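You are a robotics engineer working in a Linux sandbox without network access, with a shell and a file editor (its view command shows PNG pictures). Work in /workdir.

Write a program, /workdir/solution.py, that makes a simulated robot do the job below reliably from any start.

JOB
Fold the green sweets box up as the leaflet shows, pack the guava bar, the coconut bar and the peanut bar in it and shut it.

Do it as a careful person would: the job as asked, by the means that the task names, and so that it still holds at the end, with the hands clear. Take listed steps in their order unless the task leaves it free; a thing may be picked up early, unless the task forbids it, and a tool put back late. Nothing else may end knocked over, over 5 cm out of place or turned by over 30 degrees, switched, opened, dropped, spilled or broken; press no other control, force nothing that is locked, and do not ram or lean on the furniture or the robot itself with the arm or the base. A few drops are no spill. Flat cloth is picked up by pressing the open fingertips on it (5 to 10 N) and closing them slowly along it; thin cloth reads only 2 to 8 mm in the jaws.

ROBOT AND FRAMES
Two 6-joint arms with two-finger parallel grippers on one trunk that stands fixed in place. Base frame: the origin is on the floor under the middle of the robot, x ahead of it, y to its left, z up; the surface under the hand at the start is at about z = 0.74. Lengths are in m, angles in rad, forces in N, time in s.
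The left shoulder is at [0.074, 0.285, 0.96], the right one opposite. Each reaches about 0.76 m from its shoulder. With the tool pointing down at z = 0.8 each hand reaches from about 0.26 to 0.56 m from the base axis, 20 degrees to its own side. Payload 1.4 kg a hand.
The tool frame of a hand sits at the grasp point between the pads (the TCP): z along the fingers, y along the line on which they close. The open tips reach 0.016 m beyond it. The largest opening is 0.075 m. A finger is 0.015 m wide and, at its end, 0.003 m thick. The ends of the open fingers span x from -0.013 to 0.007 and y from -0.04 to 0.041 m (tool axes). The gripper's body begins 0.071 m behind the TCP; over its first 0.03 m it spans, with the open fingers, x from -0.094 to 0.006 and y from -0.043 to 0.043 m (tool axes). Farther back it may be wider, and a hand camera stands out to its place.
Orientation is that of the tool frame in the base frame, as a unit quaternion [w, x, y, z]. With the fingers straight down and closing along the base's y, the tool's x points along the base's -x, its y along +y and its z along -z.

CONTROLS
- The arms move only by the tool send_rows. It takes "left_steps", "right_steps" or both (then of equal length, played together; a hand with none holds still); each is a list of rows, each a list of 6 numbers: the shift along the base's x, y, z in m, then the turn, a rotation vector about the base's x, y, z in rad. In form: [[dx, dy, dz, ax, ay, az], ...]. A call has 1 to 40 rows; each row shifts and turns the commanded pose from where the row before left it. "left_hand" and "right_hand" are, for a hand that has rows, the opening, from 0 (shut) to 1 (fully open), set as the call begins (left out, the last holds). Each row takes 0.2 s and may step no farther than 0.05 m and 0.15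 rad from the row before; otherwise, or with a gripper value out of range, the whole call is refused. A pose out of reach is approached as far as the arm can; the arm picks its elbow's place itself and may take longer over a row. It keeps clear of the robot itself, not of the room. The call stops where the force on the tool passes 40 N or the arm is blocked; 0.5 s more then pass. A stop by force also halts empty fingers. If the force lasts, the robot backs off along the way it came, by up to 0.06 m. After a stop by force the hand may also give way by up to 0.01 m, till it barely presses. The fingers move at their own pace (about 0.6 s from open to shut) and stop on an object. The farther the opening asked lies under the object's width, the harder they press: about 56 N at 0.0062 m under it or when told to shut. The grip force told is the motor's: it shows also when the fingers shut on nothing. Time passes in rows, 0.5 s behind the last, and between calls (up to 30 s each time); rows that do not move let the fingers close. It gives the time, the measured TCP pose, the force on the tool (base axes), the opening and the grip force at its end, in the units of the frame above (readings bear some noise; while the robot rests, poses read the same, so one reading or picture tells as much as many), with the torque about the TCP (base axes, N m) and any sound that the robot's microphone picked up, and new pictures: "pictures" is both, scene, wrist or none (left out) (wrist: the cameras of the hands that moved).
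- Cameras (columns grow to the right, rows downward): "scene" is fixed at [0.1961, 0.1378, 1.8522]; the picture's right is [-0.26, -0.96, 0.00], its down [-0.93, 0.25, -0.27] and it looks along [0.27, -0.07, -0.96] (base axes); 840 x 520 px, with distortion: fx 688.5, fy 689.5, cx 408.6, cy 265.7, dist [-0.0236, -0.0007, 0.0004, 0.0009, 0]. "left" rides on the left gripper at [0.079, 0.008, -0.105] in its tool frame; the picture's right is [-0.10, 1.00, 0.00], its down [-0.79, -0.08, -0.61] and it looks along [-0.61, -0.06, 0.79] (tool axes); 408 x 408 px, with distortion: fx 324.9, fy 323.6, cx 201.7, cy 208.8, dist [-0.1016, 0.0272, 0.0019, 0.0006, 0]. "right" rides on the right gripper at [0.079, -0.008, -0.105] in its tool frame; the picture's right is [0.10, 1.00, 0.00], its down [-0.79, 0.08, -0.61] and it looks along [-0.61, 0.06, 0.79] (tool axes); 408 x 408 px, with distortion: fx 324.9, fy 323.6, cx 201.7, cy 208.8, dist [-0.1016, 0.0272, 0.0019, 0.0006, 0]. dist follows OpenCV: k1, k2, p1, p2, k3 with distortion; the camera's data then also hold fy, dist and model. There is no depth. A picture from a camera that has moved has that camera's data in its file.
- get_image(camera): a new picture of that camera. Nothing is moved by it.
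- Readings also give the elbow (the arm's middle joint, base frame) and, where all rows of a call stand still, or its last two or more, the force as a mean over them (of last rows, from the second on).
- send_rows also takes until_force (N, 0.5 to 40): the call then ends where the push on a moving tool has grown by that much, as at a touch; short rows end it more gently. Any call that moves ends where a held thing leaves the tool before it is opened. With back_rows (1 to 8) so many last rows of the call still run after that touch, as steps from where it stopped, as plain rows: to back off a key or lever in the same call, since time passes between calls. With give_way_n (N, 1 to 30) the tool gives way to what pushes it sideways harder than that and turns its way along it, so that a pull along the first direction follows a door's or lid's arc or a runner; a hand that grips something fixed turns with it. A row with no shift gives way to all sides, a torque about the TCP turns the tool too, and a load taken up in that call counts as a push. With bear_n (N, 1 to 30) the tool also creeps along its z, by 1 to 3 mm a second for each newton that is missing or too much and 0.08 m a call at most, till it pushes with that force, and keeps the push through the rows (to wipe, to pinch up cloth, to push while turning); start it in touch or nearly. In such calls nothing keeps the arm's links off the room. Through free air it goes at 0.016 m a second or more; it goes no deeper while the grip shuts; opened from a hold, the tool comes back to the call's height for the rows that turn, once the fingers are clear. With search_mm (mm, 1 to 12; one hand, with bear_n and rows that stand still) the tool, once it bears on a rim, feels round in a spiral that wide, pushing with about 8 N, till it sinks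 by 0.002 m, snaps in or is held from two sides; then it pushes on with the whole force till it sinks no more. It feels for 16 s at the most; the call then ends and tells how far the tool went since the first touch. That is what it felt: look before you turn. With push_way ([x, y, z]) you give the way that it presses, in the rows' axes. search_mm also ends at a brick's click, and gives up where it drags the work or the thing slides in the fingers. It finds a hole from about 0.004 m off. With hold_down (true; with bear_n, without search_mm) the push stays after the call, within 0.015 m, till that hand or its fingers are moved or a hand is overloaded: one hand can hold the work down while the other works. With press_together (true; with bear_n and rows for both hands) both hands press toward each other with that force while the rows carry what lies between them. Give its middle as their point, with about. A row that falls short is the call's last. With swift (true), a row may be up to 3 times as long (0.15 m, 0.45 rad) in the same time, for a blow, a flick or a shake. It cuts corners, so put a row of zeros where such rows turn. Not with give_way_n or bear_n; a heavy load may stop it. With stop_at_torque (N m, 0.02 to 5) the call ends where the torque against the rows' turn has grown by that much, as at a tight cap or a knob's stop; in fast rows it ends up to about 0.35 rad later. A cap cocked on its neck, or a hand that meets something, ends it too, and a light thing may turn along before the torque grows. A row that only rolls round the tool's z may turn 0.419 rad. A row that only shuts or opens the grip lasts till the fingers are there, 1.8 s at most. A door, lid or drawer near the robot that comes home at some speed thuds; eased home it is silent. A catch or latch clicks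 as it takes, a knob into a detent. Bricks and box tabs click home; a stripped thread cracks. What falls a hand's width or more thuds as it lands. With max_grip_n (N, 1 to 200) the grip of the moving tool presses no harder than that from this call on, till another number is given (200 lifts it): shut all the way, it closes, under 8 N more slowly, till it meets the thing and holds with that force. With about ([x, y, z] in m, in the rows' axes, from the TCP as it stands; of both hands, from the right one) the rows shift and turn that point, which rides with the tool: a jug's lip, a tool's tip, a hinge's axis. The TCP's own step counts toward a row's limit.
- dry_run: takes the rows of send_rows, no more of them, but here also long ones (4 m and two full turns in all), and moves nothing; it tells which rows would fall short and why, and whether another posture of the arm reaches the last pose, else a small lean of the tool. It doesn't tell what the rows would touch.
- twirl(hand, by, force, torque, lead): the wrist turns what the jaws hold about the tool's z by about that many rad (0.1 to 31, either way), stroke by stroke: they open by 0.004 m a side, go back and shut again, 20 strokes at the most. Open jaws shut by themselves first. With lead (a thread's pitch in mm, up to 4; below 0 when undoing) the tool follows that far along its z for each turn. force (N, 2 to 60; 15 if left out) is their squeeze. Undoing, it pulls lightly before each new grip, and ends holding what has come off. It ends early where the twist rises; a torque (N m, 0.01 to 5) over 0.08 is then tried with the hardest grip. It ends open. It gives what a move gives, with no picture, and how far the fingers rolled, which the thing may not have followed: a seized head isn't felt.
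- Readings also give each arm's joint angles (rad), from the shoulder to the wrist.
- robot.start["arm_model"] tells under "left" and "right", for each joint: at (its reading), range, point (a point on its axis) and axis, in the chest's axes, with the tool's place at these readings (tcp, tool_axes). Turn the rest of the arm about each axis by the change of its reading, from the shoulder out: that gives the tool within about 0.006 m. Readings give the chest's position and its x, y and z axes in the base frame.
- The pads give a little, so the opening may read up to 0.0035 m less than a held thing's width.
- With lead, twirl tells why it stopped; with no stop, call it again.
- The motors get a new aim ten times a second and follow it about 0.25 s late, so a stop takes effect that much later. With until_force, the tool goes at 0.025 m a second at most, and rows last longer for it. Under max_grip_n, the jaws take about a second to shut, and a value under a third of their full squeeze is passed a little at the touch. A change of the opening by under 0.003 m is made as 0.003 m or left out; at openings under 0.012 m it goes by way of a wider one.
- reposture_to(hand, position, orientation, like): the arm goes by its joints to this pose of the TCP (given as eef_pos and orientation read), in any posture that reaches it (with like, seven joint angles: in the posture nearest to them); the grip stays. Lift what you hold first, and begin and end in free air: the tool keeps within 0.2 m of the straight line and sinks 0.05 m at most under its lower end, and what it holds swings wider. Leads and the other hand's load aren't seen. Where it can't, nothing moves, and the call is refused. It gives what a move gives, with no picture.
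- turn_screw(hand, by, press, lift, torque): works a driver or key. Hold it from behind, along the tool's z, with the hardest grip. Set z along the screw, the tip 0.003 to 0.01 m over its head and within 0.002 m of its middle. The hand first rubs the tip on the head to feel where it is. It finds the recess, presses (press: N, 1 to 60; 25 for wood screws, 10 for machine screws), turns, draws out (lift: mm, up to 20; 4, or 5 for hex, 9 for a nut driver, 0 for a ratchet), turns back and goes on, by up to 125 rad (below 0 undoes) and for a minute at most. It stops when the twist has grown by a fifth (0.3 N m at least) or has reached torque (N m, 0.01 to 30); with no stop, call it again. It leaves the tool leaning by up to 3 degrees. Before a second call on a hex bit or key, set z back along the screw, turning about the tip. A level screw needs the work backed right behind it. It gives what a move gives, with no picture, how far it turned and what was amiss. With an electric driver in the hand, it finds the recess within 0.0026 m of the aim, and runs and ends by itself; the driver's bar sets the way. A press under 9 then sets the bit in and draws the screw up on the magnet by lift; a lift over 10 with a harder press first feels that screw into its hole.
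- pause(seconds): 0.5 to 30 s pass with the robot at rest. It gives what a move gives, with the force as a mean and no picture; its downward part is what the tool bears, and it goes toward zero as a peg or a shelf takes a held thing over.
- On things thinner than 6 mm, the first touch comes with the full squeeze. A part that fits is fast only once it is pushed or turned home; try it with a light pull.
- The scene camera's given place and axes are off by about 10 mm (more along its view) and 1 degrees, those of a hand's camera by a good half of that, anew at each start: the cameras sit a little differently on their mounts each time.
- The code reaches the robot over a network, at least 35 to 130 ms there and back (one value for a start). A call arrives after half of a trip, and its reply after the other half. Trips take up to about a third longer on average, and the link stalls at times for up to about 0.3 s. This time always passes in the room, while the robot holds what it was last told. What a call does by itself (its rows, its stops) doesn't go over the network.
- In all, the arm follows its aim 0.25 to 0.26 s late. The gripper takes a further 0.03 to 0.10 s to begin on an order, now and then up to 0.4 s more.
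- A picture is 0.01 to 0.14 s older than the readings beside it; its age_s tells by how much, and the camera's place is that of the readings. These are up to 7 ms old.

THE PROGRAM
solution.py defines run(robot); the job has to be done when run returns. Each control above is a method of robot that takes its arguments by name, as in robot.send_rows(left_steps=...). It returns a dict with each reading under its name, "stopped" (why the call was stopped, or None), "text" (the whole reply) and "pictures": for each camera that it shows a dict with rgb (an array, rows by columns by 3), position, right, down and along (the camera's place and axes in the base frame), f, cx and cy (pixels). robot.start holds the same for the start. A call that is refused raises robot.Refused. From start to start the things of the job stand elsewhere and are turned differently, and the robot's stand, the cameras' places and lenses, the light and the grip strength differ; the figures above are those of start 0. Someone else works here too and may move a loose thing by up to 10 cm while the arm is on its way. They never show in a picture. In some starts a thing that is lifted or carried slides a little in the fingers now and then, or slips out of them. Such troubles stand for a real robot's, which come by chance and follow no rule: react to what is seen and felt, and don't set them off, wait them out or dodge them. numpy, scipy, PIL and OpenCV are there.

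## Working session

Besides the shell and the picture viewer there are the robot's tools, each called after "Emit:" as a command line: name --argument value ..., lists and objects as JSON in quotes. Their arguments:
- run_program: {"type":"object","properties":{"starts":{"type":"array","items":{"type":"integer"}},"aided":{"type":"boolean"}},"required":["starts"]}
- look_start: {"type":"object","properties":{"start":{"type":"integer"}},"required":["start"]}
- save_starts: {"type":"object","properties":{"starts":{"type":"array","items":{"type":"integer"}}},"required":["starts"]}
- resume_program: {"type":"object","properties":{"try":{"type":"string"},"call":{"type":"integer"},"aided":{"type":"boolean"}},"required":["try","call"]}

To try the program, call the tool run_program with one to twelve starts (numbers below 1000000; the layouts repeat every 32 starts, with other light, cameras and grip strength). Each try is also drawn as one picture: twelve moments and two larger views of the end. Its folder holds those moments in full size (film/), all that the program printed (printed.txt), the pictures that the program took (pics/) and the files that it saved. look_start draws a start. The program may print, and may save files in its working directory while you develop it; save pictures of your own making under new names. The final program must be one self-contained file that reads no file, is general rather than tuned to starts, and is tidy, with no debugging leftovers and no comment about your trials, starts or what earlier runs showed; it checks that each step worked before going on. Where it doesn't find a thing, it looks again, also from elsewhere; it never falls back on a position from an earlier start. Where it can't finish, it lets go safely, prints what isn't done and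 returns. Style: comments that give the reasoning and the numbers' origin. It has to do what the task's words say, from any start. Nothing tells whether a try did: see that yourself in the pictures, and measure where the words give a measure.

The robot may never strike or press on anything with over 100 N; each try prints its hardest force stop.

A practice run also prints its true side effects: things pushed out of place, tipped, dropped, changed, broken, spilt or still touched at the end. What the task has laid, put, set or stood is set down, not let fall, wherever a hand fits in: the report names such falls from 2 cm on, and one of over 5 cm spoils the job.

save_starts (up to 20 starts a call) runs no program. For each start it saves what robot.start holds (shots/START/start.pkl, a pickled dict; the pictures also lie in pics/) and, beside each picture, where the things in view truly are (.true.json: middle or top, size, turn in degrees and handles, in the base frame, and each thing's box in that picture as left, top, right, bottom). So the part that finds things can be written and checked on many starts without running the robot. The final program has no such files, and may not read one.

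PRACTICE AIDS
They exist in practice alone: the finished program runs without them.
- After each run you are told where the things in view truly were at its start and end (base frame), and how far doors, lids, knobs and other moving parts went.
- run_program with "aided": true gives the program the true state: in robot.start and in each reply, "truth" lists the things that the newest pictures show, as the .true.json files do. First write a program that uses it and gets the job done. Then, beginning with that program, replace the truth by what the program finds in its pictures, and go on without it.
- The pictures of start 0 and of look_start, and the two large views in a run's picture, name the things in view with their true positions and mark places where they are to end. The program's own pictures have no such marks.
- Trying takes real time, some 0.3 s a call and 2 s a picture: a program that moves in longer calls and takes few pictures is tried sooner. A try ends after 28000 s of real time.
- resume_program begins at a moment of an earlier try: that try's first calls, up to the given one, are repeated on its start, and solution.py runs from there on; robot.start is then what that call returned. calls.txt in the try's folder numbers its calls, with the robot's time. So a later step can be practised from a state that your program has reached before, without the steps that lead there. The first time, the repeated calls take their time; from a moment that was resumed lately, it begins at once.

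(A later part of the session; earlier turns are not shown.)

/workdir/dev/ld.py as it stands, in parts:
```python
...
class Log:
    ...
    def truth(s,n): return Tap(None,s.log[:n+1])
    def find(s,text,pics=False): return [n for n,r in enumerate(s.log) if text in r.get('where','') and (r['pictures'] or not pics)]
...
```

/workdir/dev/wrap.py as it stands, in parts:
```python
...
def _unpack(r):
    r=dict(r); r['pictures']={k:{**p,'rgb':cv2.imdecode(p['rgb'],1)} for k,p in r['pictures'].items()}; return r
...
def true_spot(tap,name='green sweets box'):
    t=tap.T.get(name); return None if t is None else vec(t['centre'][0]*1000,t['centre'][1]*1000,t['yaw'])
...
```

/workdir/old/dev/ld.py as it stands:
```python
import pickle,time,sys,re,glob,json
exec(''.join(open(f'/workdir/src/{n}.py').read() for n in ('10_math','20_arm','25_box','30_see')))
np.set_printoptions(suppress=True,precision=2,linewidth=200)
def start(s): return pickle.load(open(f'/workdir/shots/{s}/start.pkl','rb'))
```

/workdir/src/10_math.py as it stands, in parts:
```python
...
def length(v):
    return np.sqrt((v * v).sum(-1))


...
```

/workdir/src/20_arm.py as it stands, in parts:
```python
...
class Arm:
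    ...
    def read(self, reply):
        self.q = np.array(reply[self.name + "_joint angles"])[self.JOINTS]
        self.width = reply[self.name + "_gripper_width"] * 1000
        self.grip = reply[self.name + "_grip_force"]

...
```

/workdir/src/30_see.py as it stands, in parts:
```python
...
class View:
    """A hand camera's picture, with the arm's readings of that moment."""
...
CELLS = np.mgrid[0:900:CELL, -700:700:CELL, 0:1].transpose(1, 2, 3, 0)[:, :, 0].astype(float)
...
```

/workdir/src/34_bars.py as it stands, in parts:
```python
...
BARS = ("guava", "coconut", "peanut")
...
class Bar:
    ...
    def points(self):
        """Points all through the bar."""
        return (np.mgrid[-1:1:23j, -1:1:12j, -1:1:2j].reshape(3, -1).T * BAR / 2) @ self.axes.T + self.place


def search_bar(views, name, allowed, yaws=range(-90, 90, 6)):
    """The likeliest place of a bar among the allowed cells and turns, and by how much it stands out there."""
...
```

```bash
cd /workdir && cat src/60_handle.py src/62_arrange.py src/75_pack.py
```

```text
# ---------------------------------------------------------------- handling the bars

PACKING_LEAN = 32                   # toward the camera: that swings the gripper's body clear of the standing lid
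OPEN = 68                           # leaves 13 mm on either side of a bar
LOW = 28                            # a bar is carried just over the others, so it falls little if it slips


def grip(spot, lean, height=0):
    """The pose that holds a bar across its width, when it lies at this spot and height."""
    # The fingers end 3.5 mm over the ground; their low corner is 7 mm from their middle.
    return pose((*spot[:2], height + 3.5 + 7 * np.sin(np.radians(abs(lean)))), rot_z(spot[2]) @ hand(0, -lean))


def way_to_grip(job, name, leans):
    """An arm, a lean and the bar's spot, turned end for end if need be, for a grip that is free; or None."""
    bar, heights = job.bars[name], job.heights(without=name)
    near = job.left if bar.place[1] > job.box.place[1] else job.right
    for arm in (near, job.other(near)) if len(leans) > 1 else (near,):
        plane = heading(bar.place - arm.points[0])
        spots = sorted((bar.spot, bar.spot + 180 * UP), key=lambda spot: abs(wrap(spot[2] - plane)))
        for lean in leans:
            for spot in spots:
                if all(job.allows(arm, grip(spot, lean, height), heights, OPEN) for height in (0, 60)):
                    return arm, lean, spot
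    return None


def see_bar(job, name, view, aim):
    """See from close by that a bar lies about at this spot. Returns its exact spot, turned the same way round."""
    near = (length(CELLS - aim * (1, 1, 0)) < 40) & (job.table.support > 10)
    bar, shows = fit_bar(view, search_bar([view], name, near, aim[2] + np.arange(-12, 13, 6))[0])
    off = vec(*(bar.spot - aim)[:2], wrap(2 * (bar.spot - aim)[2]) / 2)
    if not shows or length(off[:2]) > 25 or abs(off[2]) > 15:
        raise Trouble(f"the {name} bar is not where it was")
    job.bars[name] = bar
    return aim + off


def draw_nearer(job, name):
    """Drag a bar that the fingers cannot get round toward the robot, with a fingertip on its top."""
    bar, heights = job.bars[name], job.heights(without=name)
    arm = job.left if bar.place[1] > 0 else job.right
    plane = heading(bar.place - arm.points[0])
    turns = (rot_z(plane) @ hand(body * arm.side, -lean) for lean in (25, 35, 45, 52) for body in (-70, 70))
    axes = next((axes for axes in turns if all(job.allows(arm, pose(bar.place + UP * height, axes), heights, 0)
                                               for height in (8, 60))), None)
    if axes is None:
        raise Trouble(f"the {name} bar is out of reach")
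    job.rest(job.other(arm))
    see_bar(job, name, *job.travel(arm, pose(bar.place + UP * 60, axes), opening=0, look=True), bar.spot)
    bar = job.bars[name]
    free = ndimage.distance_transform_edt(heights == 0)
    way = max((rot_z(plane + bend) @ vec(-80, 0, 0) for bend in (0, -30, 30, -60, 60)),
              key=lambda way: min(free[cell_of(bar.points() + way)].min(), 6))
    top = pose(bar.place + UP * BAR[2] / 2, axes)
    job.move(arm, shifted(top, z=10), step=15)
    job.settle(arm)
    job.move(arm, shifted(top, force=-3 * UP), shifted(top, force=unit(way) * 2 - 3 * UP),
             shifted(top, *way, force=unit(way) * 2 - 3 * UP), shifted(top, *way[:2], 40), step=8)
    bar.place = bar.place + way


def pick_up(job, name, leans):
    """Take a bar a little off the table. Returns the arm, its lean and the bar's spot."""
    for _ in range(3):
        if way := way_to_grip(job, name, leans):
            break
        draw_nearer(job, name)
        job.find_bars()
    else:
        raise Trouble(f"the {name} bar cannot be gripped")
    arm, lean, spot = way
    job.rest(job.other(arm))
    # The second look comes at the last moment, as somebody may move the bar meanwhile.
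    spot = see_bar(job, name, *job.travel(arm, grip(spot, lean, 60), opening=OPEN, max_grip_n=200, look=True), spot)
    job.move(arm, grip(spot, lean, 24), step=15)
    job.settle(arm)
    spot = see_bar(job, name, *job.move(arm, look=True), spot)
    job.move(arm, grip(spot, lean, 20), grip(spot, lean), step=10)
    job.move(arm, opening=0, max_grip_n=4, wait=8)          # soft sweets dent from 7 N on
    arm.carries = name
    check_grip(arm)
    job.move(arm, grip(spot, lean, LOW), step=10)
    check_grip(arm)
    return arm, lean, spot


def holds_bar(arm):
    return arm.carries and abs(arm.width - BAR[1]) < 5 and arm.grip > 1.5


def check_grip(arm):
    if not holds_bar(arm):
        raise Trouble(f"the {arm.carries} bar is not in the fingers")


def carry(job, arm, lean, start, goal):
    """Take the held bar to another spot, as low as the way allows, along a line or else a curve."""
    heights, shares = job.heights(without=arm.carries), np.linspace(0, 1, 13)[1:, None]
    outline = Bar("", np.zeros(3), np.eye(3)).points()
    plane = heading(goal - arm.points[0])
    way = goal - (*start[:2], plane + wrap(start[2] - plane))       # the wrist cannot turn round behind
    for height in (LOW, 80, 130):
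        for paces in ((1, 1, 1), (1, 1, 0.4), (1, 1, 2.5), (0.3, 1, 1), (0.3, 2.5, 2.5)):
            spots = goal - way * (1 - shares ** paces)
            poses = [grip(spot, lean, height) for spot in spots]
            if (heights[cell_of(laid(outline, spots))] % UNKNOWN).max() < height - 5 and \
                    all(job.allows(arm, step, heights % UNKNOWN, BAR[1], give=8) for step in poses):
                job.move(arm, grip(start, lean, height), *poses, step=20)
                return check_grip(arm)
    put_down(job, arm, grip(start, lean))
    raise Trouble("there is no way to carry the bar")


def put_down(job, arm, goal, opening=58):
    job.move(arm, shifted(goal, z=12), step=15)
    job.settle(arm)
    job.move(arm, shifted(goal, z=-1.5), step=5)
    check_grip(arm)
    arm.carries = None
    job.move(arm, opening=opening, wait=3)
    job.move(arm, shifted(goal, z=70), step=20, max_grip_n=200)


def park(job, name, needed):
    """Lay a bar down off the needed part of the table, pointing at the robot, where it is easy to take."""
    arm, lean, start = pick_up(job, name, (0, -16, 16, PACKING_LEAN))
    others = [job.box.points()] + [bar.points() for other, bar in job.bars.items() if other != name]
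    room = np.minimum(np.minimum(needed, job.table.support - 10), distance_to(np.vstack(others)) - 25)
    spots = np.mgrid[360:501:20, 260:501:15, 0:1].reshape(3, -1).T * vec(1, arm.side, 1)
    tightest = room[cell_of(laid(Bar("", np.zeros(3), np.eye(3)).points(), spots))].min(1)
    goal = spots[(np.minimum(tightest, 30) - length(spots) / 30).argmax()]
    carry(job, arm, lean, start, goal)
    put_down(job, arm, grip(goal, lean))
    see_bar(job, name, *job.move(arm, opening=OPEN, look=True), goal)


# ---------------------------------------------------------------- arranging the table

# The front and back walls are raised with the blank lying crosswise, the lid to the right, so that each
# wall faces one arm. For the rest the lid points away from the robot, and each side faces one arm.
CROSSWISE = vec(390, 20, -180)
LENGTHWISE = vec(408, -20, -90)


def choose_stations(job):
    """Shift both places of work toward the robot or its right, if things stand near them."""
    outline = outline_of(Box(0, 0, 0))
    swept = np.vstack([laid(outline, CROSSWISE),
                       *laid(outline[outline[:, 1] < 175], between(CROSSWISE, LENGTHWISE, 8))])
    shifts = np.mgrid[-40:1:10, -60:1:20].reshape(2, -1).T
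    tight = np.maximum(0, 35 - job.table.room[cell_of(swept + shifts[:, None])].min(1))
    shift = vec(*shifts[(tight + length(shifts) / 10).argmin()], 0)
    job.crosswise, job.lengthwise = CROSSWISE + shift, LENGTHWISE + shift * 0.7


def needed_room(job, spots=None):
    """A map of the distance from all that the blank and the low parts of the hands will pass over.

    spots: the way that the flat blank has still to go; None when the walls are up.
    """
    def lane(x, y, spot):
        return laid(np.mgrid[x[0]:x[1]:8, y[0]:y[1]:8].reshape(2, -1).T, spot)

    flat, points = Box(0, 0, 0).points(), [lane((-290, 291), (-70, 71), job.lengthwise),
                                           lane((-190, 191), (-130, 131), job.lengthwise)]
    if spots is not None:
        points += [*laid(flat, spots), lane((-100, 41), (-190, 401), job.crosswise), laid(flat, job.crosswise),
                   *laid(flat[flat[:, 1] < 120], between(job.crosswise, job.lengthwise, 12))]
    return distance_to(np.vstack(points))


def make_room(job, needed):
    """Move aside the bars that lie in the way."""
    for name in sorted(job.bars, key=lambda name: -abs(job.bars[name].place[1])):
        for tries_left in range(5, -1, -1):
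            if needed[cell_of(job.bars[name].points())].min() > 12:
                break
            if not tries_left:
                raise Trouble(f"the {name} bar is in the way")
            if not job.tried(f"move the {name} bar aside", lambda job: park(job, name, needed)):
                job.find_bars()


def is_at(job, spot, distance=15, degrees=5):
    return length((job.box.spot - spot)[:2]) < distance and abs(wrap(job.box.spot[2] - spot[2])) < degrees


def finger_tracks(job, spots):
    """The ways of two points of the blank, one for each hand, as it goes through these spots.

    They have to be about 240 mm apart: on the middle panels alone, the fingertips slip before the blank turns.
    """
    inland = ndimage.distance_transform_edt(PLAN >= 0)[tuple((FACES[0][:, 1::-1] * 2 + 600).astype(int).T)] > 38
    tracks, costs = laid(FACES[0][inland], spots), []
    for arm in job.arms:
        ideal = np.c_[np.clip(spots[:, 0] + 10, 380, 440), spots[:, 1] + 120 * arm.side]
        too_far = np.maximum(length(tracks - arm.points[0, :2]).max(0) - 550, 0)
        too_near = np.maximum(325 - tracks[..., 0].min(0), 0)
        costs.append(0.3 * length(tracks - ideal[:, None]).max(0) + 3 * (too_far + too_near))
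    gaps = tracks[::3, :, None] - tracks[::3, None]
    pairs = np.add.outer(*costs) + np.maximum(240 - length(gaps[0]), 0) + 3 * np.maximum(120 - gaps[..., 1].min(0), 0)
    return [tracks[:, point] for point in np.unravel_index(pairs.argmin(), pairs.shape)]


def slide_blank(job):
    """Slide the flat blank a stretch toward its crosswise place, with a fingertip of each hand on it."""
    spots = route(job.box, job.crosswise, job.table.room)
    make_room(job, needed_room(job, spots))
    # The soft arms let the blank lag by about 5 mm and 9 degrees. One stroke turns it by 55 at the most.
    spots = spots[:sum(np.ptp(spots[:count + 1, 2]) <= 55 for count in range(len(spots)))]
    lag = np.clip(spots[-1] - spots[max(0, len(spots) - 6)], (-5, -5, -9), (5, 5, 9))
    press, friction, stages = 7, 0.45, []
    for arm, track in zip(job.arms, finger_tracks(job, np.vstack([spots, spots[-1] + lag / 2, spots[-1] + lag]))):
        # The wrists lean apart, and toward their shoulders where the way is far.
        home = arm.points[0, :2] - track
        toward = unit(home.mean(0)) * np.clip((length(home).max() - 430) / 5, 0, 28)
        axes = hand(-20 * arm.side, toward[0], (15 + 0.6 * abs(toward[1])) * arm.side)
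        track = np.c_[track, np.full(len(track), CARD - 1)]
        pulls = unit(np.gradient(track, axis=0)) * friction * press - press * UP
        first, last = pose(track[0], axes), pose(track[-1], axes)
        stages.append(([shifted(first, z=70), shifted(first, z=30)], [first, shifted(first, force=-press * UP)],
                       [pose(point, axes, pull) for point, pull in zip(track, pulls)]
                       + [shifted(last, force=-press * UP), last, shifted(last, z=60)]))
    above, down, along = zip(*stages)
    job.confirm(job.move_both(*above, opening=0, look=True), loose=8)
    job.move_both(*down, step=6)
    job.move_both(*along, step=20, ramp=8)          # one row for each spot, so the hands keep in step
    job.box = Box(*spots[-1])


def carry_box(job):
    """Take the box by its front wall to its lengthwise place."""
    holder, spots = Hand(job, job.right), route(job.box, job.lengthwise, job.table.room)
    job.working = {"front": 88}
    job.rest(job.left)
    held = holder.pinch_front(20, lean=20)
    poses = [holder.placed(shifted(held, z=2), Box(*spot)) for spot in spots]
    job.move(job.right, *poses, shifted(poses[-1], z=-2), step=15)
    job.box = Box(*spots[-1], job.box.angles)
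    holder.let_go()


# ---------------------------------------------------------------- packing

def place_in_box(job):
    """Where the next bar goes (x, height): beside the others if a finger has room between them, else on top."""
    if not job.packed:
        return -27, CARD
    taken = np.vstack([*job.packed.values()])[:, 0]
    for side in SIDES:
        # Half a bar and a finger take 27 mm; from x = 32 on, the outer finger's flank would rub on the wall.
        nearest = (taken * side).max() + 27
        if nearest < 32:
            return side * min(nearest + 5, 32), CARD
    layers = 1 if np.ptp(taken) > 1.8 * BAR[1] else len(job.packed)
    return (taken.min() + taken.max()) / 2, CARD + layers * BAR[2]


def pack(job, name):
    """Lay a bar in the box, lifting it no sooner and no higher than the walls ask."""
    if way_to_grip(job, name, (PACKING_LEAN,)) is None:
        park(job, name, needed_room(job))
    arm, lean, start = pick_up(job, name, (PACKING_LEAN,))
    x, height = place_in_box(job)

    def spot(x, y):
        return job.box.spot + job.box.axes @ vec(x, y, 90)

    beside, over = spot(-150 * arm.side, -15), 80           # the walls are 64 mm high
    carry(job, arm, lean, start, beside)
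    job.move(arm, grip(beside, lean, over), step=20)
    check_grip(arm)
    job.move(arm, grip(spot(x, -15), lean, over), grip(spot(x, -6), lean, over - 6), step=20)
    job.settle(arm)
    put_down(job, arm, grip(spot(x, -3), lean, height), opening=50)
```

```bash
cd /workdir && sed '/^def bend_tuck/,$d' src/70_fold.py
```

```text
# ---------------------------------------------------------------- folding
#
# A crease springs back to about 0.64 of its greatest bend less 10 degrees, and friction holds it within
# 19 degrees of that. So a panel stays upright once it has been bent to about 150 degrees.

def pry(job, arm, crease, x, edge, pitch):
    """Lift the free edge of a flat panel far enough for a fingertip to get under it later.

    One open finger stands on the next panel and holds it down. The other one, on the table, closes on
    the card's cut edge, and takes it along as the hand rocks over on the first.
    """
    job.working = {crease: 17}
    worker, out = Hand(job, arm), vec(0, np.sign(edge), 0)
    heel, upright = vec(x, edge, CARD) - out * 70, hand(180, pitch)

    def rocked(angle, up=-1, force=25, share=0.75):
        """`share` of the force rests on the standing finger."""
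        tilt = turn(cross(out, UP) * np.radians(angle))
        half = tilt @ out * 37.5
        return pose(heel + half + UP * up, tilt @ upright, -force * UP, cross(half * (2 * share - 1), force * UP))

    flat, top = -2.3, 38            # at first the outer finger is lower by the card's thickness
    worker.approach(rocked(flat, 80, 0), rocked(flat, 30, 0), opening=75)
    worker.go(rocked(flat, 6, 0), step=8)
    worker.settle()
    # A sliding fingertip chatters, which adds 10 N; and the squeeze must stay within the standing finger's friction.
    worker.go(rocked(flat, force=0), rocked(flat, force=19), step=6)
    worker.go(opening=58, max_grip_n=9, wait=7)
    if arm.width < 61:
        raise Trouble("the finger missed the card's edge")
    worker.go(rocked(flat, share=0.9), ramp=7)
    worker.go(rocked(flat, share=1), *(rocked(angle, share=1.1) for angle in np.linspace(5, top, 4)), step=5,
              opening=58, max_grip_n=13)
    worker.go(rocked(top, force=12, share=1), opening=75, max_grip_n=200, wait=1)
    worker.go(rocked(top, 0, 0), rocked(0.7 * top, 15, 0), rocked(0, 60, 0), step=15, ramp=7)


def raise_walls(job):
    """Bend the front wall far inward and keep it there, which holds the blank while the back wall follows."""
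    now, job.working = job.box.angles, {"front": 88, "back": 82, "lid": 0, "tuck": 18} | {("front ear", s): -25 for s in SIDES}
    left, right = Hand(job, job.left), Hand(job, job.right)

    def at(x, y, z, lean):
        return pose((x, y, z), hand(180, 0, lean))

    def against(panel, x, y, angles, lean, force=0, off=2):
        place, inward = on_panel(panel, x, y, angles, off)
        return pose((*place[:2], max(place[2], 3)), hand(180, 0, lean), inward * force)

    def on_front(angle, out=42, lean=-45, force=3):
        return against("front", 30, -56.6 - out, {"front": angle}, lean, force)

    def on_back(angle, out, lean, force, lid=0):
        return against("lid" if lid else "back", 0, 56.6 + out, {"back": angle, "lid": lid}, lean, force)

    right.hold_down(0, 35, hand(180, 0, 35), 20)
    left.approach(at(30, -135, 90, -45), at(30, -135, 50, -45), opening=0)
    left.go(at(30, -130, 10, -48), step=15)
    left.settle()
    left.go(at(30, -124, 4, -48), at(30, -107, 4, -48), step=6)
    left.go(on_front(24, 52, -48, 2), *(on_front(angle, 45) for angle in (38, 50, 70, 90)), *map(on_front, (110, 130, 150, 165)),
            on_front(175, 35, -52, 10), step=10)
    if job.left.pose()[0][2] < 11:
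        raise Trouble("the front wall did not come along")
    job.box = job.box.bent({"front": 148})
    right.lift_off(40)

    # The fingertip gets under the tuck flap, carries it up with lid and back wall, and slides down to that wall.
    beyond = against("tuck", 0, 298, now, 52, off=16)
    right.approach(at(0, 200, beyond[0][2] + 65, 40), shifted(beyond, z=32))
    right.go(beyond, step=15)
    right.go(against("tuck", 0, 290, now, 52, off=18), against("tuck", 0, 272, now, 52, off=12), step=4)
    rising = ((3, 3, 9), (10, 8, 6), (20, 12, 3), (30, 14, 2), (45, 15, 2), (60, 15, 2), (75, 15, 2))
    right.go(*(against("tuck", 0, 272, {"back": back, "lid": lid, "tuck": 22}, 52, 1, off)
               for back, lid, off in rising if back > now["back"]), step=15)
    right.go(on_back(80, 160, 52, 1.4, lid=13), on_back(85, 100, 52, 2.2, lid=10), on_back(90, 50, 50, 4.4), step=15)
    right.go(on_back(105, 50, 45, 4.4), on_back(120, 50, 40, 4.4), on_back(133, 50, 30, 6), step=10)
    left.go(on_front(175, 35, -47, 10), step=8)             # leaning less, it leaves the lid more room
    right.go(on_back(140, 52, 25, 10), on_back(150, 52, 20, 15), step=8, wait=25)
    right.go(on_back(140, 52, 25, 5), on_back(125, 52, 35, 1), on_back(100, 52, 45, 0), on_back(70, 52, 58, 0), step=12)
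    right.go(at(0, 180, 90, 50), at(0, 260, 150, 20))
    left.go(on_front(145, force=4), *(on_front(angle, force=0) for angle in (120, 95, 70)), at(30, -110, 80, -40), step=12)


# For an ear's angle: how to turn the hand (body, leans) so that it keeps clear of the walls, the lid and its wing.
EAR_HANDS = {"front ear": np.array([(0, 12, 10, -17), (45, 25, 15, -8), (90, 32, 15, 0), (120, 35, 12, 0),
                                    (165, 35, 10, 0)]),
             "back ear": np.array([(-35, 70, 38, -10), (0, 65, 38, -6), (30, 50, 36, -6), (60, 35, 33, -12),
                                   (90, 22, 25, -20), (120, 18, 10, -22), (165, 18, 0, -25)])}


def ears_to_fold(job, side):
    return [ear for ear in EAR_HANDS if job.box.angles[ear, side] < 68]


def fold_ears(job, side):
    """Swing the ears of one side inward with a fingertip, while the other hand holds the other side down."""
    worker, holder = hands_at(job, side)
    job.working = {(ear, side): 90 for ear in EAR_HANDS} | {wall: job.box.angles[wall] - 8 for wall in ("front", "back")}

    def on_ear(ear, angle, off=5, force=0, out=40):
        y = 56.6 + 24 if ear == "back ear" else -56.6 - 18     # a higher push would tip the wall before the ear
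        place, inward = on_panel((ear, RIGHT), 79.8 + out, y, job.box.angles | {(ear, RIGHT): angle}, off)
        angles, *turns = EAR_HANDS[ear].T
        return pose((*place[:2], max(place[2], 16)), hand(*(np.interp(angle, angles, column) for column in turns)), inward * force)

    holder.hold_down(125, -8, hand(150, 30, -12))
    for ear in ears_to_fold(job, side):
        first = min(-25, job.box.angles[ear, side] - 5)
        outside = on_ear(ear, first, 12, out=75)
        worker.approach(shifted(outside, x=35, y=-12, z=50), outside, step=25, opening=0)
        worker.go(on_ear(ear, first, 12), step=25)
        worker.go(*(on_ear(ear, angle, force=1.5 + angle / 100) for angle in (-15, 0, 20, 45, 70, 90, 110, 130, 145, 155)),
                  step=10, wait=15)
        clear = on_ear(ear, 45, 10, out=70)
        worker.go(on_ear(ear, 140, force=1), on_ear(ear, 115), on_ear(ear, 90, 8), on_ear(ear, 60, 10), clear, step=15)
        worker.go(shifted(clear, x=50, z=55))
    holder.lift_off(60)


def on_inner(outer, top, inner, leans, opening=0, out=None, force=1.2):
    """The inner finger on a side's inner wall, `out` from its crease, or with its flank under the wall's edge."""
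    slant = np.radians(max(0, 106 - leans[0] - outer - top - inner))
    angles = {("outer", RIGHT): outer, ("top", RIGHT): top, ("inner", RIGHT): inner}
    place, inward = on_panel(("inner", RIGHT), 152.9 + (out or 61.7 - 25 * np.cos(slant)), -8, angles,
                             2 + 25 * np.sin(slant))
    axes = hand(90, *leans)
    return pose(place + axes[:, 1] * np.sign(axes[0, 1]) * opening / 2, axes,
                inward * force * (1 if inward[0] < 0 else UP))


def raise_side(job, side):
    """Bend a flat side up so that it stays off the table. One hand tips the box to let a fingertip under it."""
    worker, holder = hands_at(job, side)
    job.working = {("outer", side): 35, ("top", side): 4, ("inner", side): 3} | ({} if job.locked else {"front": 88})
    held, low = holder.pinch_front(28), hand(90, 48, -10)
    worker.go(pose((255, -22, 110), low), pose((255, -22, 60), low), pose((240, -22, 20), low), opening=0)
    worker.settle()
    holder.go(shifted(held, z=30), step=10)
    worker.go(pose((232, -22, 7), low), pose((198, -22, 6), low), step=7)
    holder.go(held, shifted(held, force=-12 * UP), step=8, wait=1)
    worker.go(on_inner(12, 4, 4, (48, -10)), on_inner(25, 8, 8, (48, -12)), step=8)
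    rising = [on_inner(40, 10, 8, (48, -15)), on_inner(56, 10, 8, (42, -20)), on_inner(76, 10, 8, (35, -20))]
    worker.go(*rising, step=14, wait=3)
    worker.go(*(shifted(key) for key in rising[1::-1]), pose((215, -8, 50), low), pose((255, -22, 110), low), step=20)
    holder.let_go()


def pinch_back_ear(holder):
    """Take the back ear, swung 18 degrees outward to pass the front ear, and set the back wall upright by it."""
    def on_ear(back):
        place = on_panel(("back ear", RIGHT), 79.8 + 38, 56.6 + 29, {"back": back, ("back ear", RIGHT): 72}, -CARD / 2)[0]
        return pose(place, rot_x(back - 90) @ rot_z(18) @ hand(90, 0, -43))

    holder.pinch(on_ear(holder.job.box.angles["back"]), 45)
    holder.go(on_ear(90), step=5)
    holder.job.box = holder.job.box.bent({"back": 90, ("back ear", holder.side): 72})


def roll_over(worker):
    """Bend a raised side upright, over the ears and down inside, till it hangs between the open fingers."""
    outer, top, inner = (worker.job.box.angles[name, worker.side] for name in ("outer", "top", "inner"))

    def on_outer(angle, lean, off=2):
        place, axes = on_panel(("outer", RIGHT), 83.2 + 45, -8, {("outer", RIGHT): angle}, off)[0], hand(90, lean, -25)
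        return pose(place - axes[:, 1] * np.sign(axes[0, 1]) * 29, axes)

    if top + inner < 60:
        low = hand(90, 48, -10)
        worker.approach(pose((255, -8, 110), low), pose((225, -8, 40), low), opening=0)
        worker.go(on_inner(12, 4, 4, (48, -10)), on_inner(25, 8, 8, (48, -12)), on_inner(40, 10, 8, (48, -15)),
                  on_inner(56, 10, 8, (42, -20)), step=14)
        # The fingers open: the outer one backs the outer wall while the inner one bends the rest over and down.
        worker.go(on_inner(60, 10, 8, (42, -20), 58), opening=58, step=12)
        worker.go(on_inner(78, 10, 8, (35, -25), 58), on_inner(90, 12, 8, (28, -30), 58, force=2),
                  on_inner(90, 38, 10, (18, -33), 58, force=3.5), step=12)
    else:
        # A side that has been rolled before is curled already, and only has to be set upright.
        first = max(25, outer - 25)
        worker.approach(shifted(on_outer(first, 45, 12), x=40, z=80), shifted(on_outer(first, 45, 12), x=20), opening=58)
        worker.go(on_outer(first, 45), on_outer(75, 40), on_outer(90, 25), step=10)
    worker.go(on_inner(90, 62, 14, (8, -30), 58, 38, 3.5), on_inner(90, 66, 36, (4, -28), 58, 41, 3), step=9)
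    worker.go(on_inner(90, 70, 55, (2, -28), 50, 45, 3), opening=50, step=8)
    worker.go(on_inner(90, 78, 64, (0, -28), 42, 50, 2), opening=42, step=8)


def fold_side(job, side):
    """Roll a raised side over the ears, squeeze it double, and draw its two tabs into the floor's slots."""
    worker, holder = hands_at(job, side)
    job.working = {("outer", side): 55, ("top", side): 55, ("inner", side): 65}     # as it springs open if not fast
    if job.locked:
        holder.pinch_front(28)
    else:
        job.working |= {"back": 90, "front": 90, ("back ear", -side): 72}
        pinch_back_ear(holder)
    holder.press(12)
    roll_over(worker)

    def astride(x, z, force=0):
        return pose((x, -3, z), hand(90, 0, -28), -force * UP)

    worker.go(astride(72, 10), opening=36, step=6)
    for height, grip in ((12, 8), (28, 12), (28, 6), (28, 15)):
        worker.go(astride(79, height), opening=0, max_grip_n=200, wait=4)
        if not 2 * CARD < worker.arm.width < 5 * CARD:
            raise Trouble("the side wall did not fold double")
        holder.press(0)
        # With a light grip the fingers slide down the wall, and friction takes its inner half along.
        worker.go(opening=0, max_grip_n=grip, wait=2)
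        for force in (10, 15, 20, 25):
            if job.clicks < 2 and worker.arm.pose()[0][2] > 8:
                worker.go(astride(79, height, force), ramp=5, wait=1)
        worker.go(astride(79, height), ramp=8)
        if job.clicks >= 2:
            break
        worker.go(astride(79, 28), opening=15, max_grip_n=200, step=8)
    if not job.clicks:
        raise Trouble("the side wall's tabs did not click")
    job.lock(side)
    worker.go(opening=35, max_grip_n=200, wait=2)
    worker.go(shifted(astride(80, 90), y=-39), step=15)
    holder.let_go(24)


def fold_wing(job, side):
    """Swing a wing of the standing lid inward, and squeeze it against the lid to set its crease."""
    worker, holder = hands_at(job, side)
    job.working = {("wing", side): 88, "lid": 0}

    def on_wing(angle, out, lid, body, force=0, off=3):
        """The front finger on the wing; the other stays behind the lid, and backs it."""
        place, inward = on_panel(("wing", RIGHT), 72.1 + out, 171.4, {"back": 90, "lid": lid, ("wing", RIGHT): angle}, off)
        return pose(place + rot_z(body) @ vec(0, 29, 0), rot_z(body) @ hand(0, 50), inward * force)

    def astride(opening, inward=40):
        return pose(on_panel("lid", 72.1 - inward, 171.4, {"back": 90, "lid": -2}, 2)[0] - (0, opening / 2, 0), hand(0, 50))

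    holder.pinch_front(10)
    holder.press(12)
    outside = on_wing(0, 70, -4, 8, off=18)
    worker.approach(pose((175, 0, 130), outside[1]), pose((165, outside[0][1] - 10, 110), outside[1]), opening=58, step=25)
    worker.go(on_wing(0, 44, -4, 8, off=14), step=25)
    worker.settle()
    worker.go(on_wing(0, 44, -2, 10), on_wing(20, 44, 10, 12, 1.5), on_wing(45, 40, 11, 10, 2), on_wing(70, 37, 6, 3, 2.5),
              on_wing(90, 35, 0, 0, 2.5), on_wing(110, 35, -3, 0, 2.5), on_wing(125, 36, -4, 0, 2.5), step=10)
    for opening, wait in ((30, 1), (13, 4), (28, 1)):
        worker.go(astride(opening), opening=opening, step=10, wait=wait)
    worker.go(astride(28, 10), astride(28, -20), step=8)
    worker.go(pose((170, 50, 130), outside[1]), pose((175, 0, 130), outside[1]))
    holder.let_go()
```

```bash
cd /workdir && nproc && free -g | head -2 && cp -r src bak/src_079 && awk 'length>120{print FILENAME":"FNR": "length}' src/*.py; python -m pyflakes --version 2>&1 | head -1; cat dev/e; cat dev/barset.py | head -30; grep -h "Trouble" runs/06[567]*/full.txt | sed 's/[0-9]\+//g' | sed 's/^.*Trouble on the way to//' | sort | uniq -c | sort -rn | head -40
```

```text
2
               total        used        free      shared  buff/cache   available
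Mem:               3           0           3           0           0           3
src/40_move.py:62: 122
src/45_table.py:18: 121
src/70_fold.py:40: 127
src/70_fold.py:61: 129
src/70_fold.py:82: 123
src/70_fold.py:99: 121
src/70_fold.py:105: 131
src/70_fold.py:113: 123
src/70_fold.py:152: 122
src/70_fold.py:180: 121
src/70_fold.py:232: 123
src/70_fold.py:236: 124
src/70_fold.py:241: 123
src/70_fold.py:244: 123
src/90_run.py:29: 122
src/90_run.py:36: 123
src/90_run.py:38: 127
src/90_run.py:39: 125
src/90_run.py:57: 131
python3.13: No module named pyflakes
#!/bin/bash
cd /workdir; { echo "import sys; sys.path.insert(0,'/workdir/dev'); from ed import *"; cat; } > /tmp/ed1.py; python /tmp/ed1.py && dev/build.sh "$@"
# collects all close looks at bars
exec(open('/workdir/dev/ld.py').read())
out=[]
for d in sorted(glob.glob('runs/06[1-9]*/log.pkl')+glob.glob('runs/0[7-9]*/log.pkl')):
    try: L=Log(d.split('/')[1])
    except Exception: continue
    if not L.log[-1].get('truth') and not L.log[0].get('truth'): continue
    for n,r in enumerate(L.log):
        w=r.get('where','')
        if r['pictures'] and w.split(':')[0] in ('pick_up','park','draw_nearer'):
            j=L.job(n); v=L.views(n)[0]; T=L.truth(n); hp=v.arm.pose()[0]
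            name=min(j.bars,key=lambda k:length((j.bars[k].place-hp)[:2]))
            aim=j.bars[name].spot
            if w.startswith('park'): aim=vec(*v.arm.pose(v.arm.goal)[0][:2],0); 
            shown=[t for t in r.get('truth',[]) if t['name']==name+' bar']
            m=next((k for k in range(n,min(n+25,len(L.log))) if any(t['name']==name+' bar' for t in L.log[k].get('truth',[])) and L.log[k]['pictures']),n)
            t=true_spot(L.truth(m),name+' bar')
            dd=j.box.spot-true_spot(T)
            if w.startswith('park'): name=min(BARS,key=lambda k:length((true_spot(T,k+' bar')-aim)[:2])); t=true_spot(T,name+' bar')
            v.tints; v.camera
            out.append(dict(run=d[5:-8],n=n,name=name,aim=aim,true=vec(*(j.box.place+rot_z(wrap(dd[2]))@((t-true_spot(T))*(1,1,0)))[:2],t[2]+wrap(dd[2])),view=v,support=j.table.support,w=w.split()[0]))
pickle.dump(out,open('/tmp/barset.pkl','wb')); print(len(out))
     45  move the peanut bar aside: the peanut bar is out of reach.
      9  lay the blank crosswise: the peanut bar is in the way.
      6  pack the coconut bar: the coconut bar is not where it was.
      3  shut the lid: the fingers missed the card.
      3  move the peanut bar aside: a hand was stopped on its way.
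      2  pack the peanut bar: a hand was stopped on its way.
      2  move the coconut bar aside: the coconut bar is not where it was.
      1  pack the peanut bar: the peanut bar is not in the fingers.
      1  pack the guava bar: the guava bar is not where it was.
      1  pack the coconut bar: a hand was stopped on its way.
      1  move the peanut bar aside: the peanut bar is not where it was.
      1  move the guava bar aside: the guava bar is not where it was.
      1  move the coconut bar aside: a hand was stopped on its way.
      1  lay the blank crosswise: a hand was stopped on its way.
```

```bash
cd /workdir && cat dev/ld.py | head -60
```

```text
import pickle,time,sys,re,glob,json,os
exec(''.join(open(f).read() for f in sorted(glob.glob('/workdir/src/*.py')))+'RESUME=None\n'+open('/workdir/dev/wrap.py').read())
def start(s): return pickle.load(open(f'/workdir/shots/{s}/start.pkl','rb'))
def overlay(view,box,camera=None,zoom=2,reach=3):
    camera=camera or view.camera
    im=cv2.resize(view.picture['rgb'][...,::-1],None,fx=zoom,fy=zoom,interpolation=cv2.INTER_CUBIC).copy()
    pts,out,panel,sc,miss=match_borders(view,view.tints,camera,box,reach)
    for p,m in zip(view.project(pts,camera),miss):
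        cv2.circle(im,tuple(np.rint((p+.5)*zoom-.5).astype(int)),1,(255,255,0) if abs(m)<1.5 else (0,0,255),-1)
    return im
def sheet(ims,cols,out='/workdir/v/m.png'):
    ims=list(ims); ims+=[np.zeros_like(ims[0])]*(-len(ims)%cols)
    cv2.imwrite(out,np.vstack([np.hstack(ims[i:i+cols]) for i in range(0,len(ims),cols)]))
class Log:
    def __init__(s,run): s.dir=sorted(glob.glob(f'/workdir/runs/{run}*'),key=len)[0]; s.log=pickle.load(open(s.dir+'/log.pkl','rb')); s.tap=Tap(None,s.log[:1])
    def job(s,n,after=False):
        j=Job(s.tap); r=s.log[n]; restore(j,r.get('after',r['state']) if after else r['state'],s.log)
        for a in j.arms: a.read(r)
        return j
    def views(s,n):
        j=s.job(n); r=_unpack(s.log[n]); return [View(a,r['pictures'][a.name]) for a in j.arms if a.name in r['pictures']]
    def truth(s,n): return Tap(None,s.log[:n+1])
    def find(s,text,pics=False): return [n for n,r in enumerate(s.log) if text in r.get('where','') and (r['pictures'] or not pics)]
    def trace(s,A,B,skip='settle'):
        f=lambda v:','.join('%.0f'%u for u in v); T=s.truth(A-1); last=dict(T.A); lb=None
        for n in range(A,min(B+1,len(s.log))):
            r=s.log[n]; T.note(r)
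            if r['where'].startswith(skip) and n+1<len(s.log) and s.log[n+1]['where'].startswith(skip): continue
            j=s.job(n); b=j.box; t=[]; loc=lambda p:(p-b.place)@b.axes
            for a in j.arms:
                if a.name+'_steps' in r['call'] and (np.abs(r['call'][a.name+'_steps']).max()>1e-5 or a.name+'_hand' in r['call']):
                    t+=[a.name[0].upper(),f(loc(a.pose()[0])),'g',f(loc(a.pose(a.goal)[0])),'F',f(np.array(r[a.name+'_ft_force'])@b.axes),'w%.0f'%a.width]
            for k in CREASES:
                if abs(T.A.get(k,0)-last.get(k,0))>2.5: last[k]=T.A[k]; t.append(f'{short(k)}{T.A[k]:.0f}')
            tr=T.T.get('green sweets box')
            if tr:
                now=np.r_[true_spot(T),tr['centre'][2]*1000-741,tr['tilt']]
                if lb is None or np.abs(wrap(now-lb)).max()>1.5: lb=now; t.append('box '+f(now))
            print(n,r['where'].split()[0],*t,'STOP' if r['stopped'] else '',r.get('heard') or '')
def bar_overlay(v,b,size=110,zoom=3):
    c=v.project(b.place); ims=[]
    for src in (v.picture['rgb'][...,::-1].copy(),cv2.cvtColor(((verdict(v,b.name).prod(2)+1)*127).astype(np.uint8),cv2.COLOR_GRAY2BGR)):
        im=cv2.warpAffine(src,np.array([[zoom,0,(size/2-c[0])*zoom],[0,zoom,(size/2-c[1])*zoom]]),(size*zoom,)*2,flags=cv2.INTER_CUBIC)
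        for z,col in ((1,(255,0,0)),(-1,(0,200,0))):
            p=v.project((np.array([[1,1,z],[1,-1,z],[-1,-1,z],[-1,1,z]])*BAR/2)@b.axes.T+b.place)
            cv2.polylines(im,[np.rint((p-c+size/2)*zoom).astype(np.int32)],True,col,1)
        ims.append(im)
    return np.hstack(ims)
```

```bash
cd /workdir && time dev/x <<'E'
rows=[]
for d in sorted(glob.glob('runs/06[567]*/log.pkl')):
    L=Log(d.split('/')[1])
    ns=[n for n in L.find('survey',True)]
    groups=[ns[i:i+4] for i in range(0,len(ns),4)]
    out={k:[] for k in BARS}
    for g in groups[:9]:
        if len(g)<4 or g[3]-g[0]>6: continue
        j=L.job(g[3],True)
        if not hasattr(j.table,'support') or not j.bars: continue
        views=[]
        for n in g:
            r=_unpack(L.log[n])
            for a in j.arms:
                a.read(r); views.append(View(a,r['pictures'][a.name]))
        T=L.truth(g[3])
        in_reach = np.minimum(*(length(CELLS - arm.points[0] * (1, 1, 0)) for arm in j.arms)) < 700
        ok=in_reach&(j.table.support>15)
        for name in j.bars:
            b,c=search_bar(views,name,ok); t=true_spot(T,name+' bar')
            b2,c2=search_bar(views,name,ok&(length(CELLS-b.place*(1,1,0))>100))
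            out[name].append((c,c2,length((b.spot-t)[:2])))
    print(d[5:-8],' '.join(f"{k[0]} {min(x[0] for x in v):.1f}/{max(x[1] for x in v):.1f}/{max(x[2] for x in v):.0f}" for k,v in out.items() if v))
E
```

```text
Still running in the background as job /tmp/bash_jobs.1000/caeedc66fe7c (pid 13473).
```

```bash
cd /workdir && cat /tmp/bash_jobs.1000/caeedc66fe7c/stdout; cat dev/ed.py; python - <<'E'
import json
print(open('/workdir/start0/pics/000_scene.json').read()[:300])
E
ls v | head -30
```

```text
import glob
def rep(old,new,count=1):
    hits=[f for f in sorted(glob.glob('/workdir/src/*.py')) if old in open(f).read()]
    n=sum(open(f).read().count(old) for f in hits)
    assert n==count or (count==0 and n), (n,old[:70])
    for f in hits: s=open(f).read(); open(f,'w').write(s.replace(old,new))
def redef(name,new):
    """replace a whole function or method"""
    import re
    hits=[]
    for f in sorted(glob.glob('/workdir/src/*.py')):
        L=open(f).read().split('\n')
        for i,l in enumerate(L):
            m=re.match(r'(\s*)(def|class) '+name+r'[(:]',l)
            if m and len(m[1])==len(new.lstrip('\n'))-len(new.lstrip()): hits.append((f,L,i,len(m[1])))
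    assert len(hits)==1,(name,len(hits))
    f,L,i,ind=hits[0]; j=i+1
    while j<len(L) and (not L[j].strip() or len(L[j])-len(L[j].lstrip())>ind): j+=1
    while not L[j-1].strip(): j-=1
    open(f,'w').write('\n'.join(L[:i]+new.strip('\n').split('\n')+L[j:]))
{"position": [0.1961, 0.1378, 1.8522], "right": [-0.2622, -0.965, 0.0], "down": [-0.9279, 0.2521, -0.2746], "along": [0.265, -0.072, -0.9616], "f": 688.5, "cx": 408.6, "cy": 265.7, "fy": 689.5, "dist": [-0.0236, -0.0007, 0.0004, 0.0009, 0], "model": "radial", "age_s": 0.039}
a.png
avg.npy
half.npy
leaf.png
m.png
m0.png
m1.png
m2.png
m3.png
r0.png
views.pkl
views2.pkl
```

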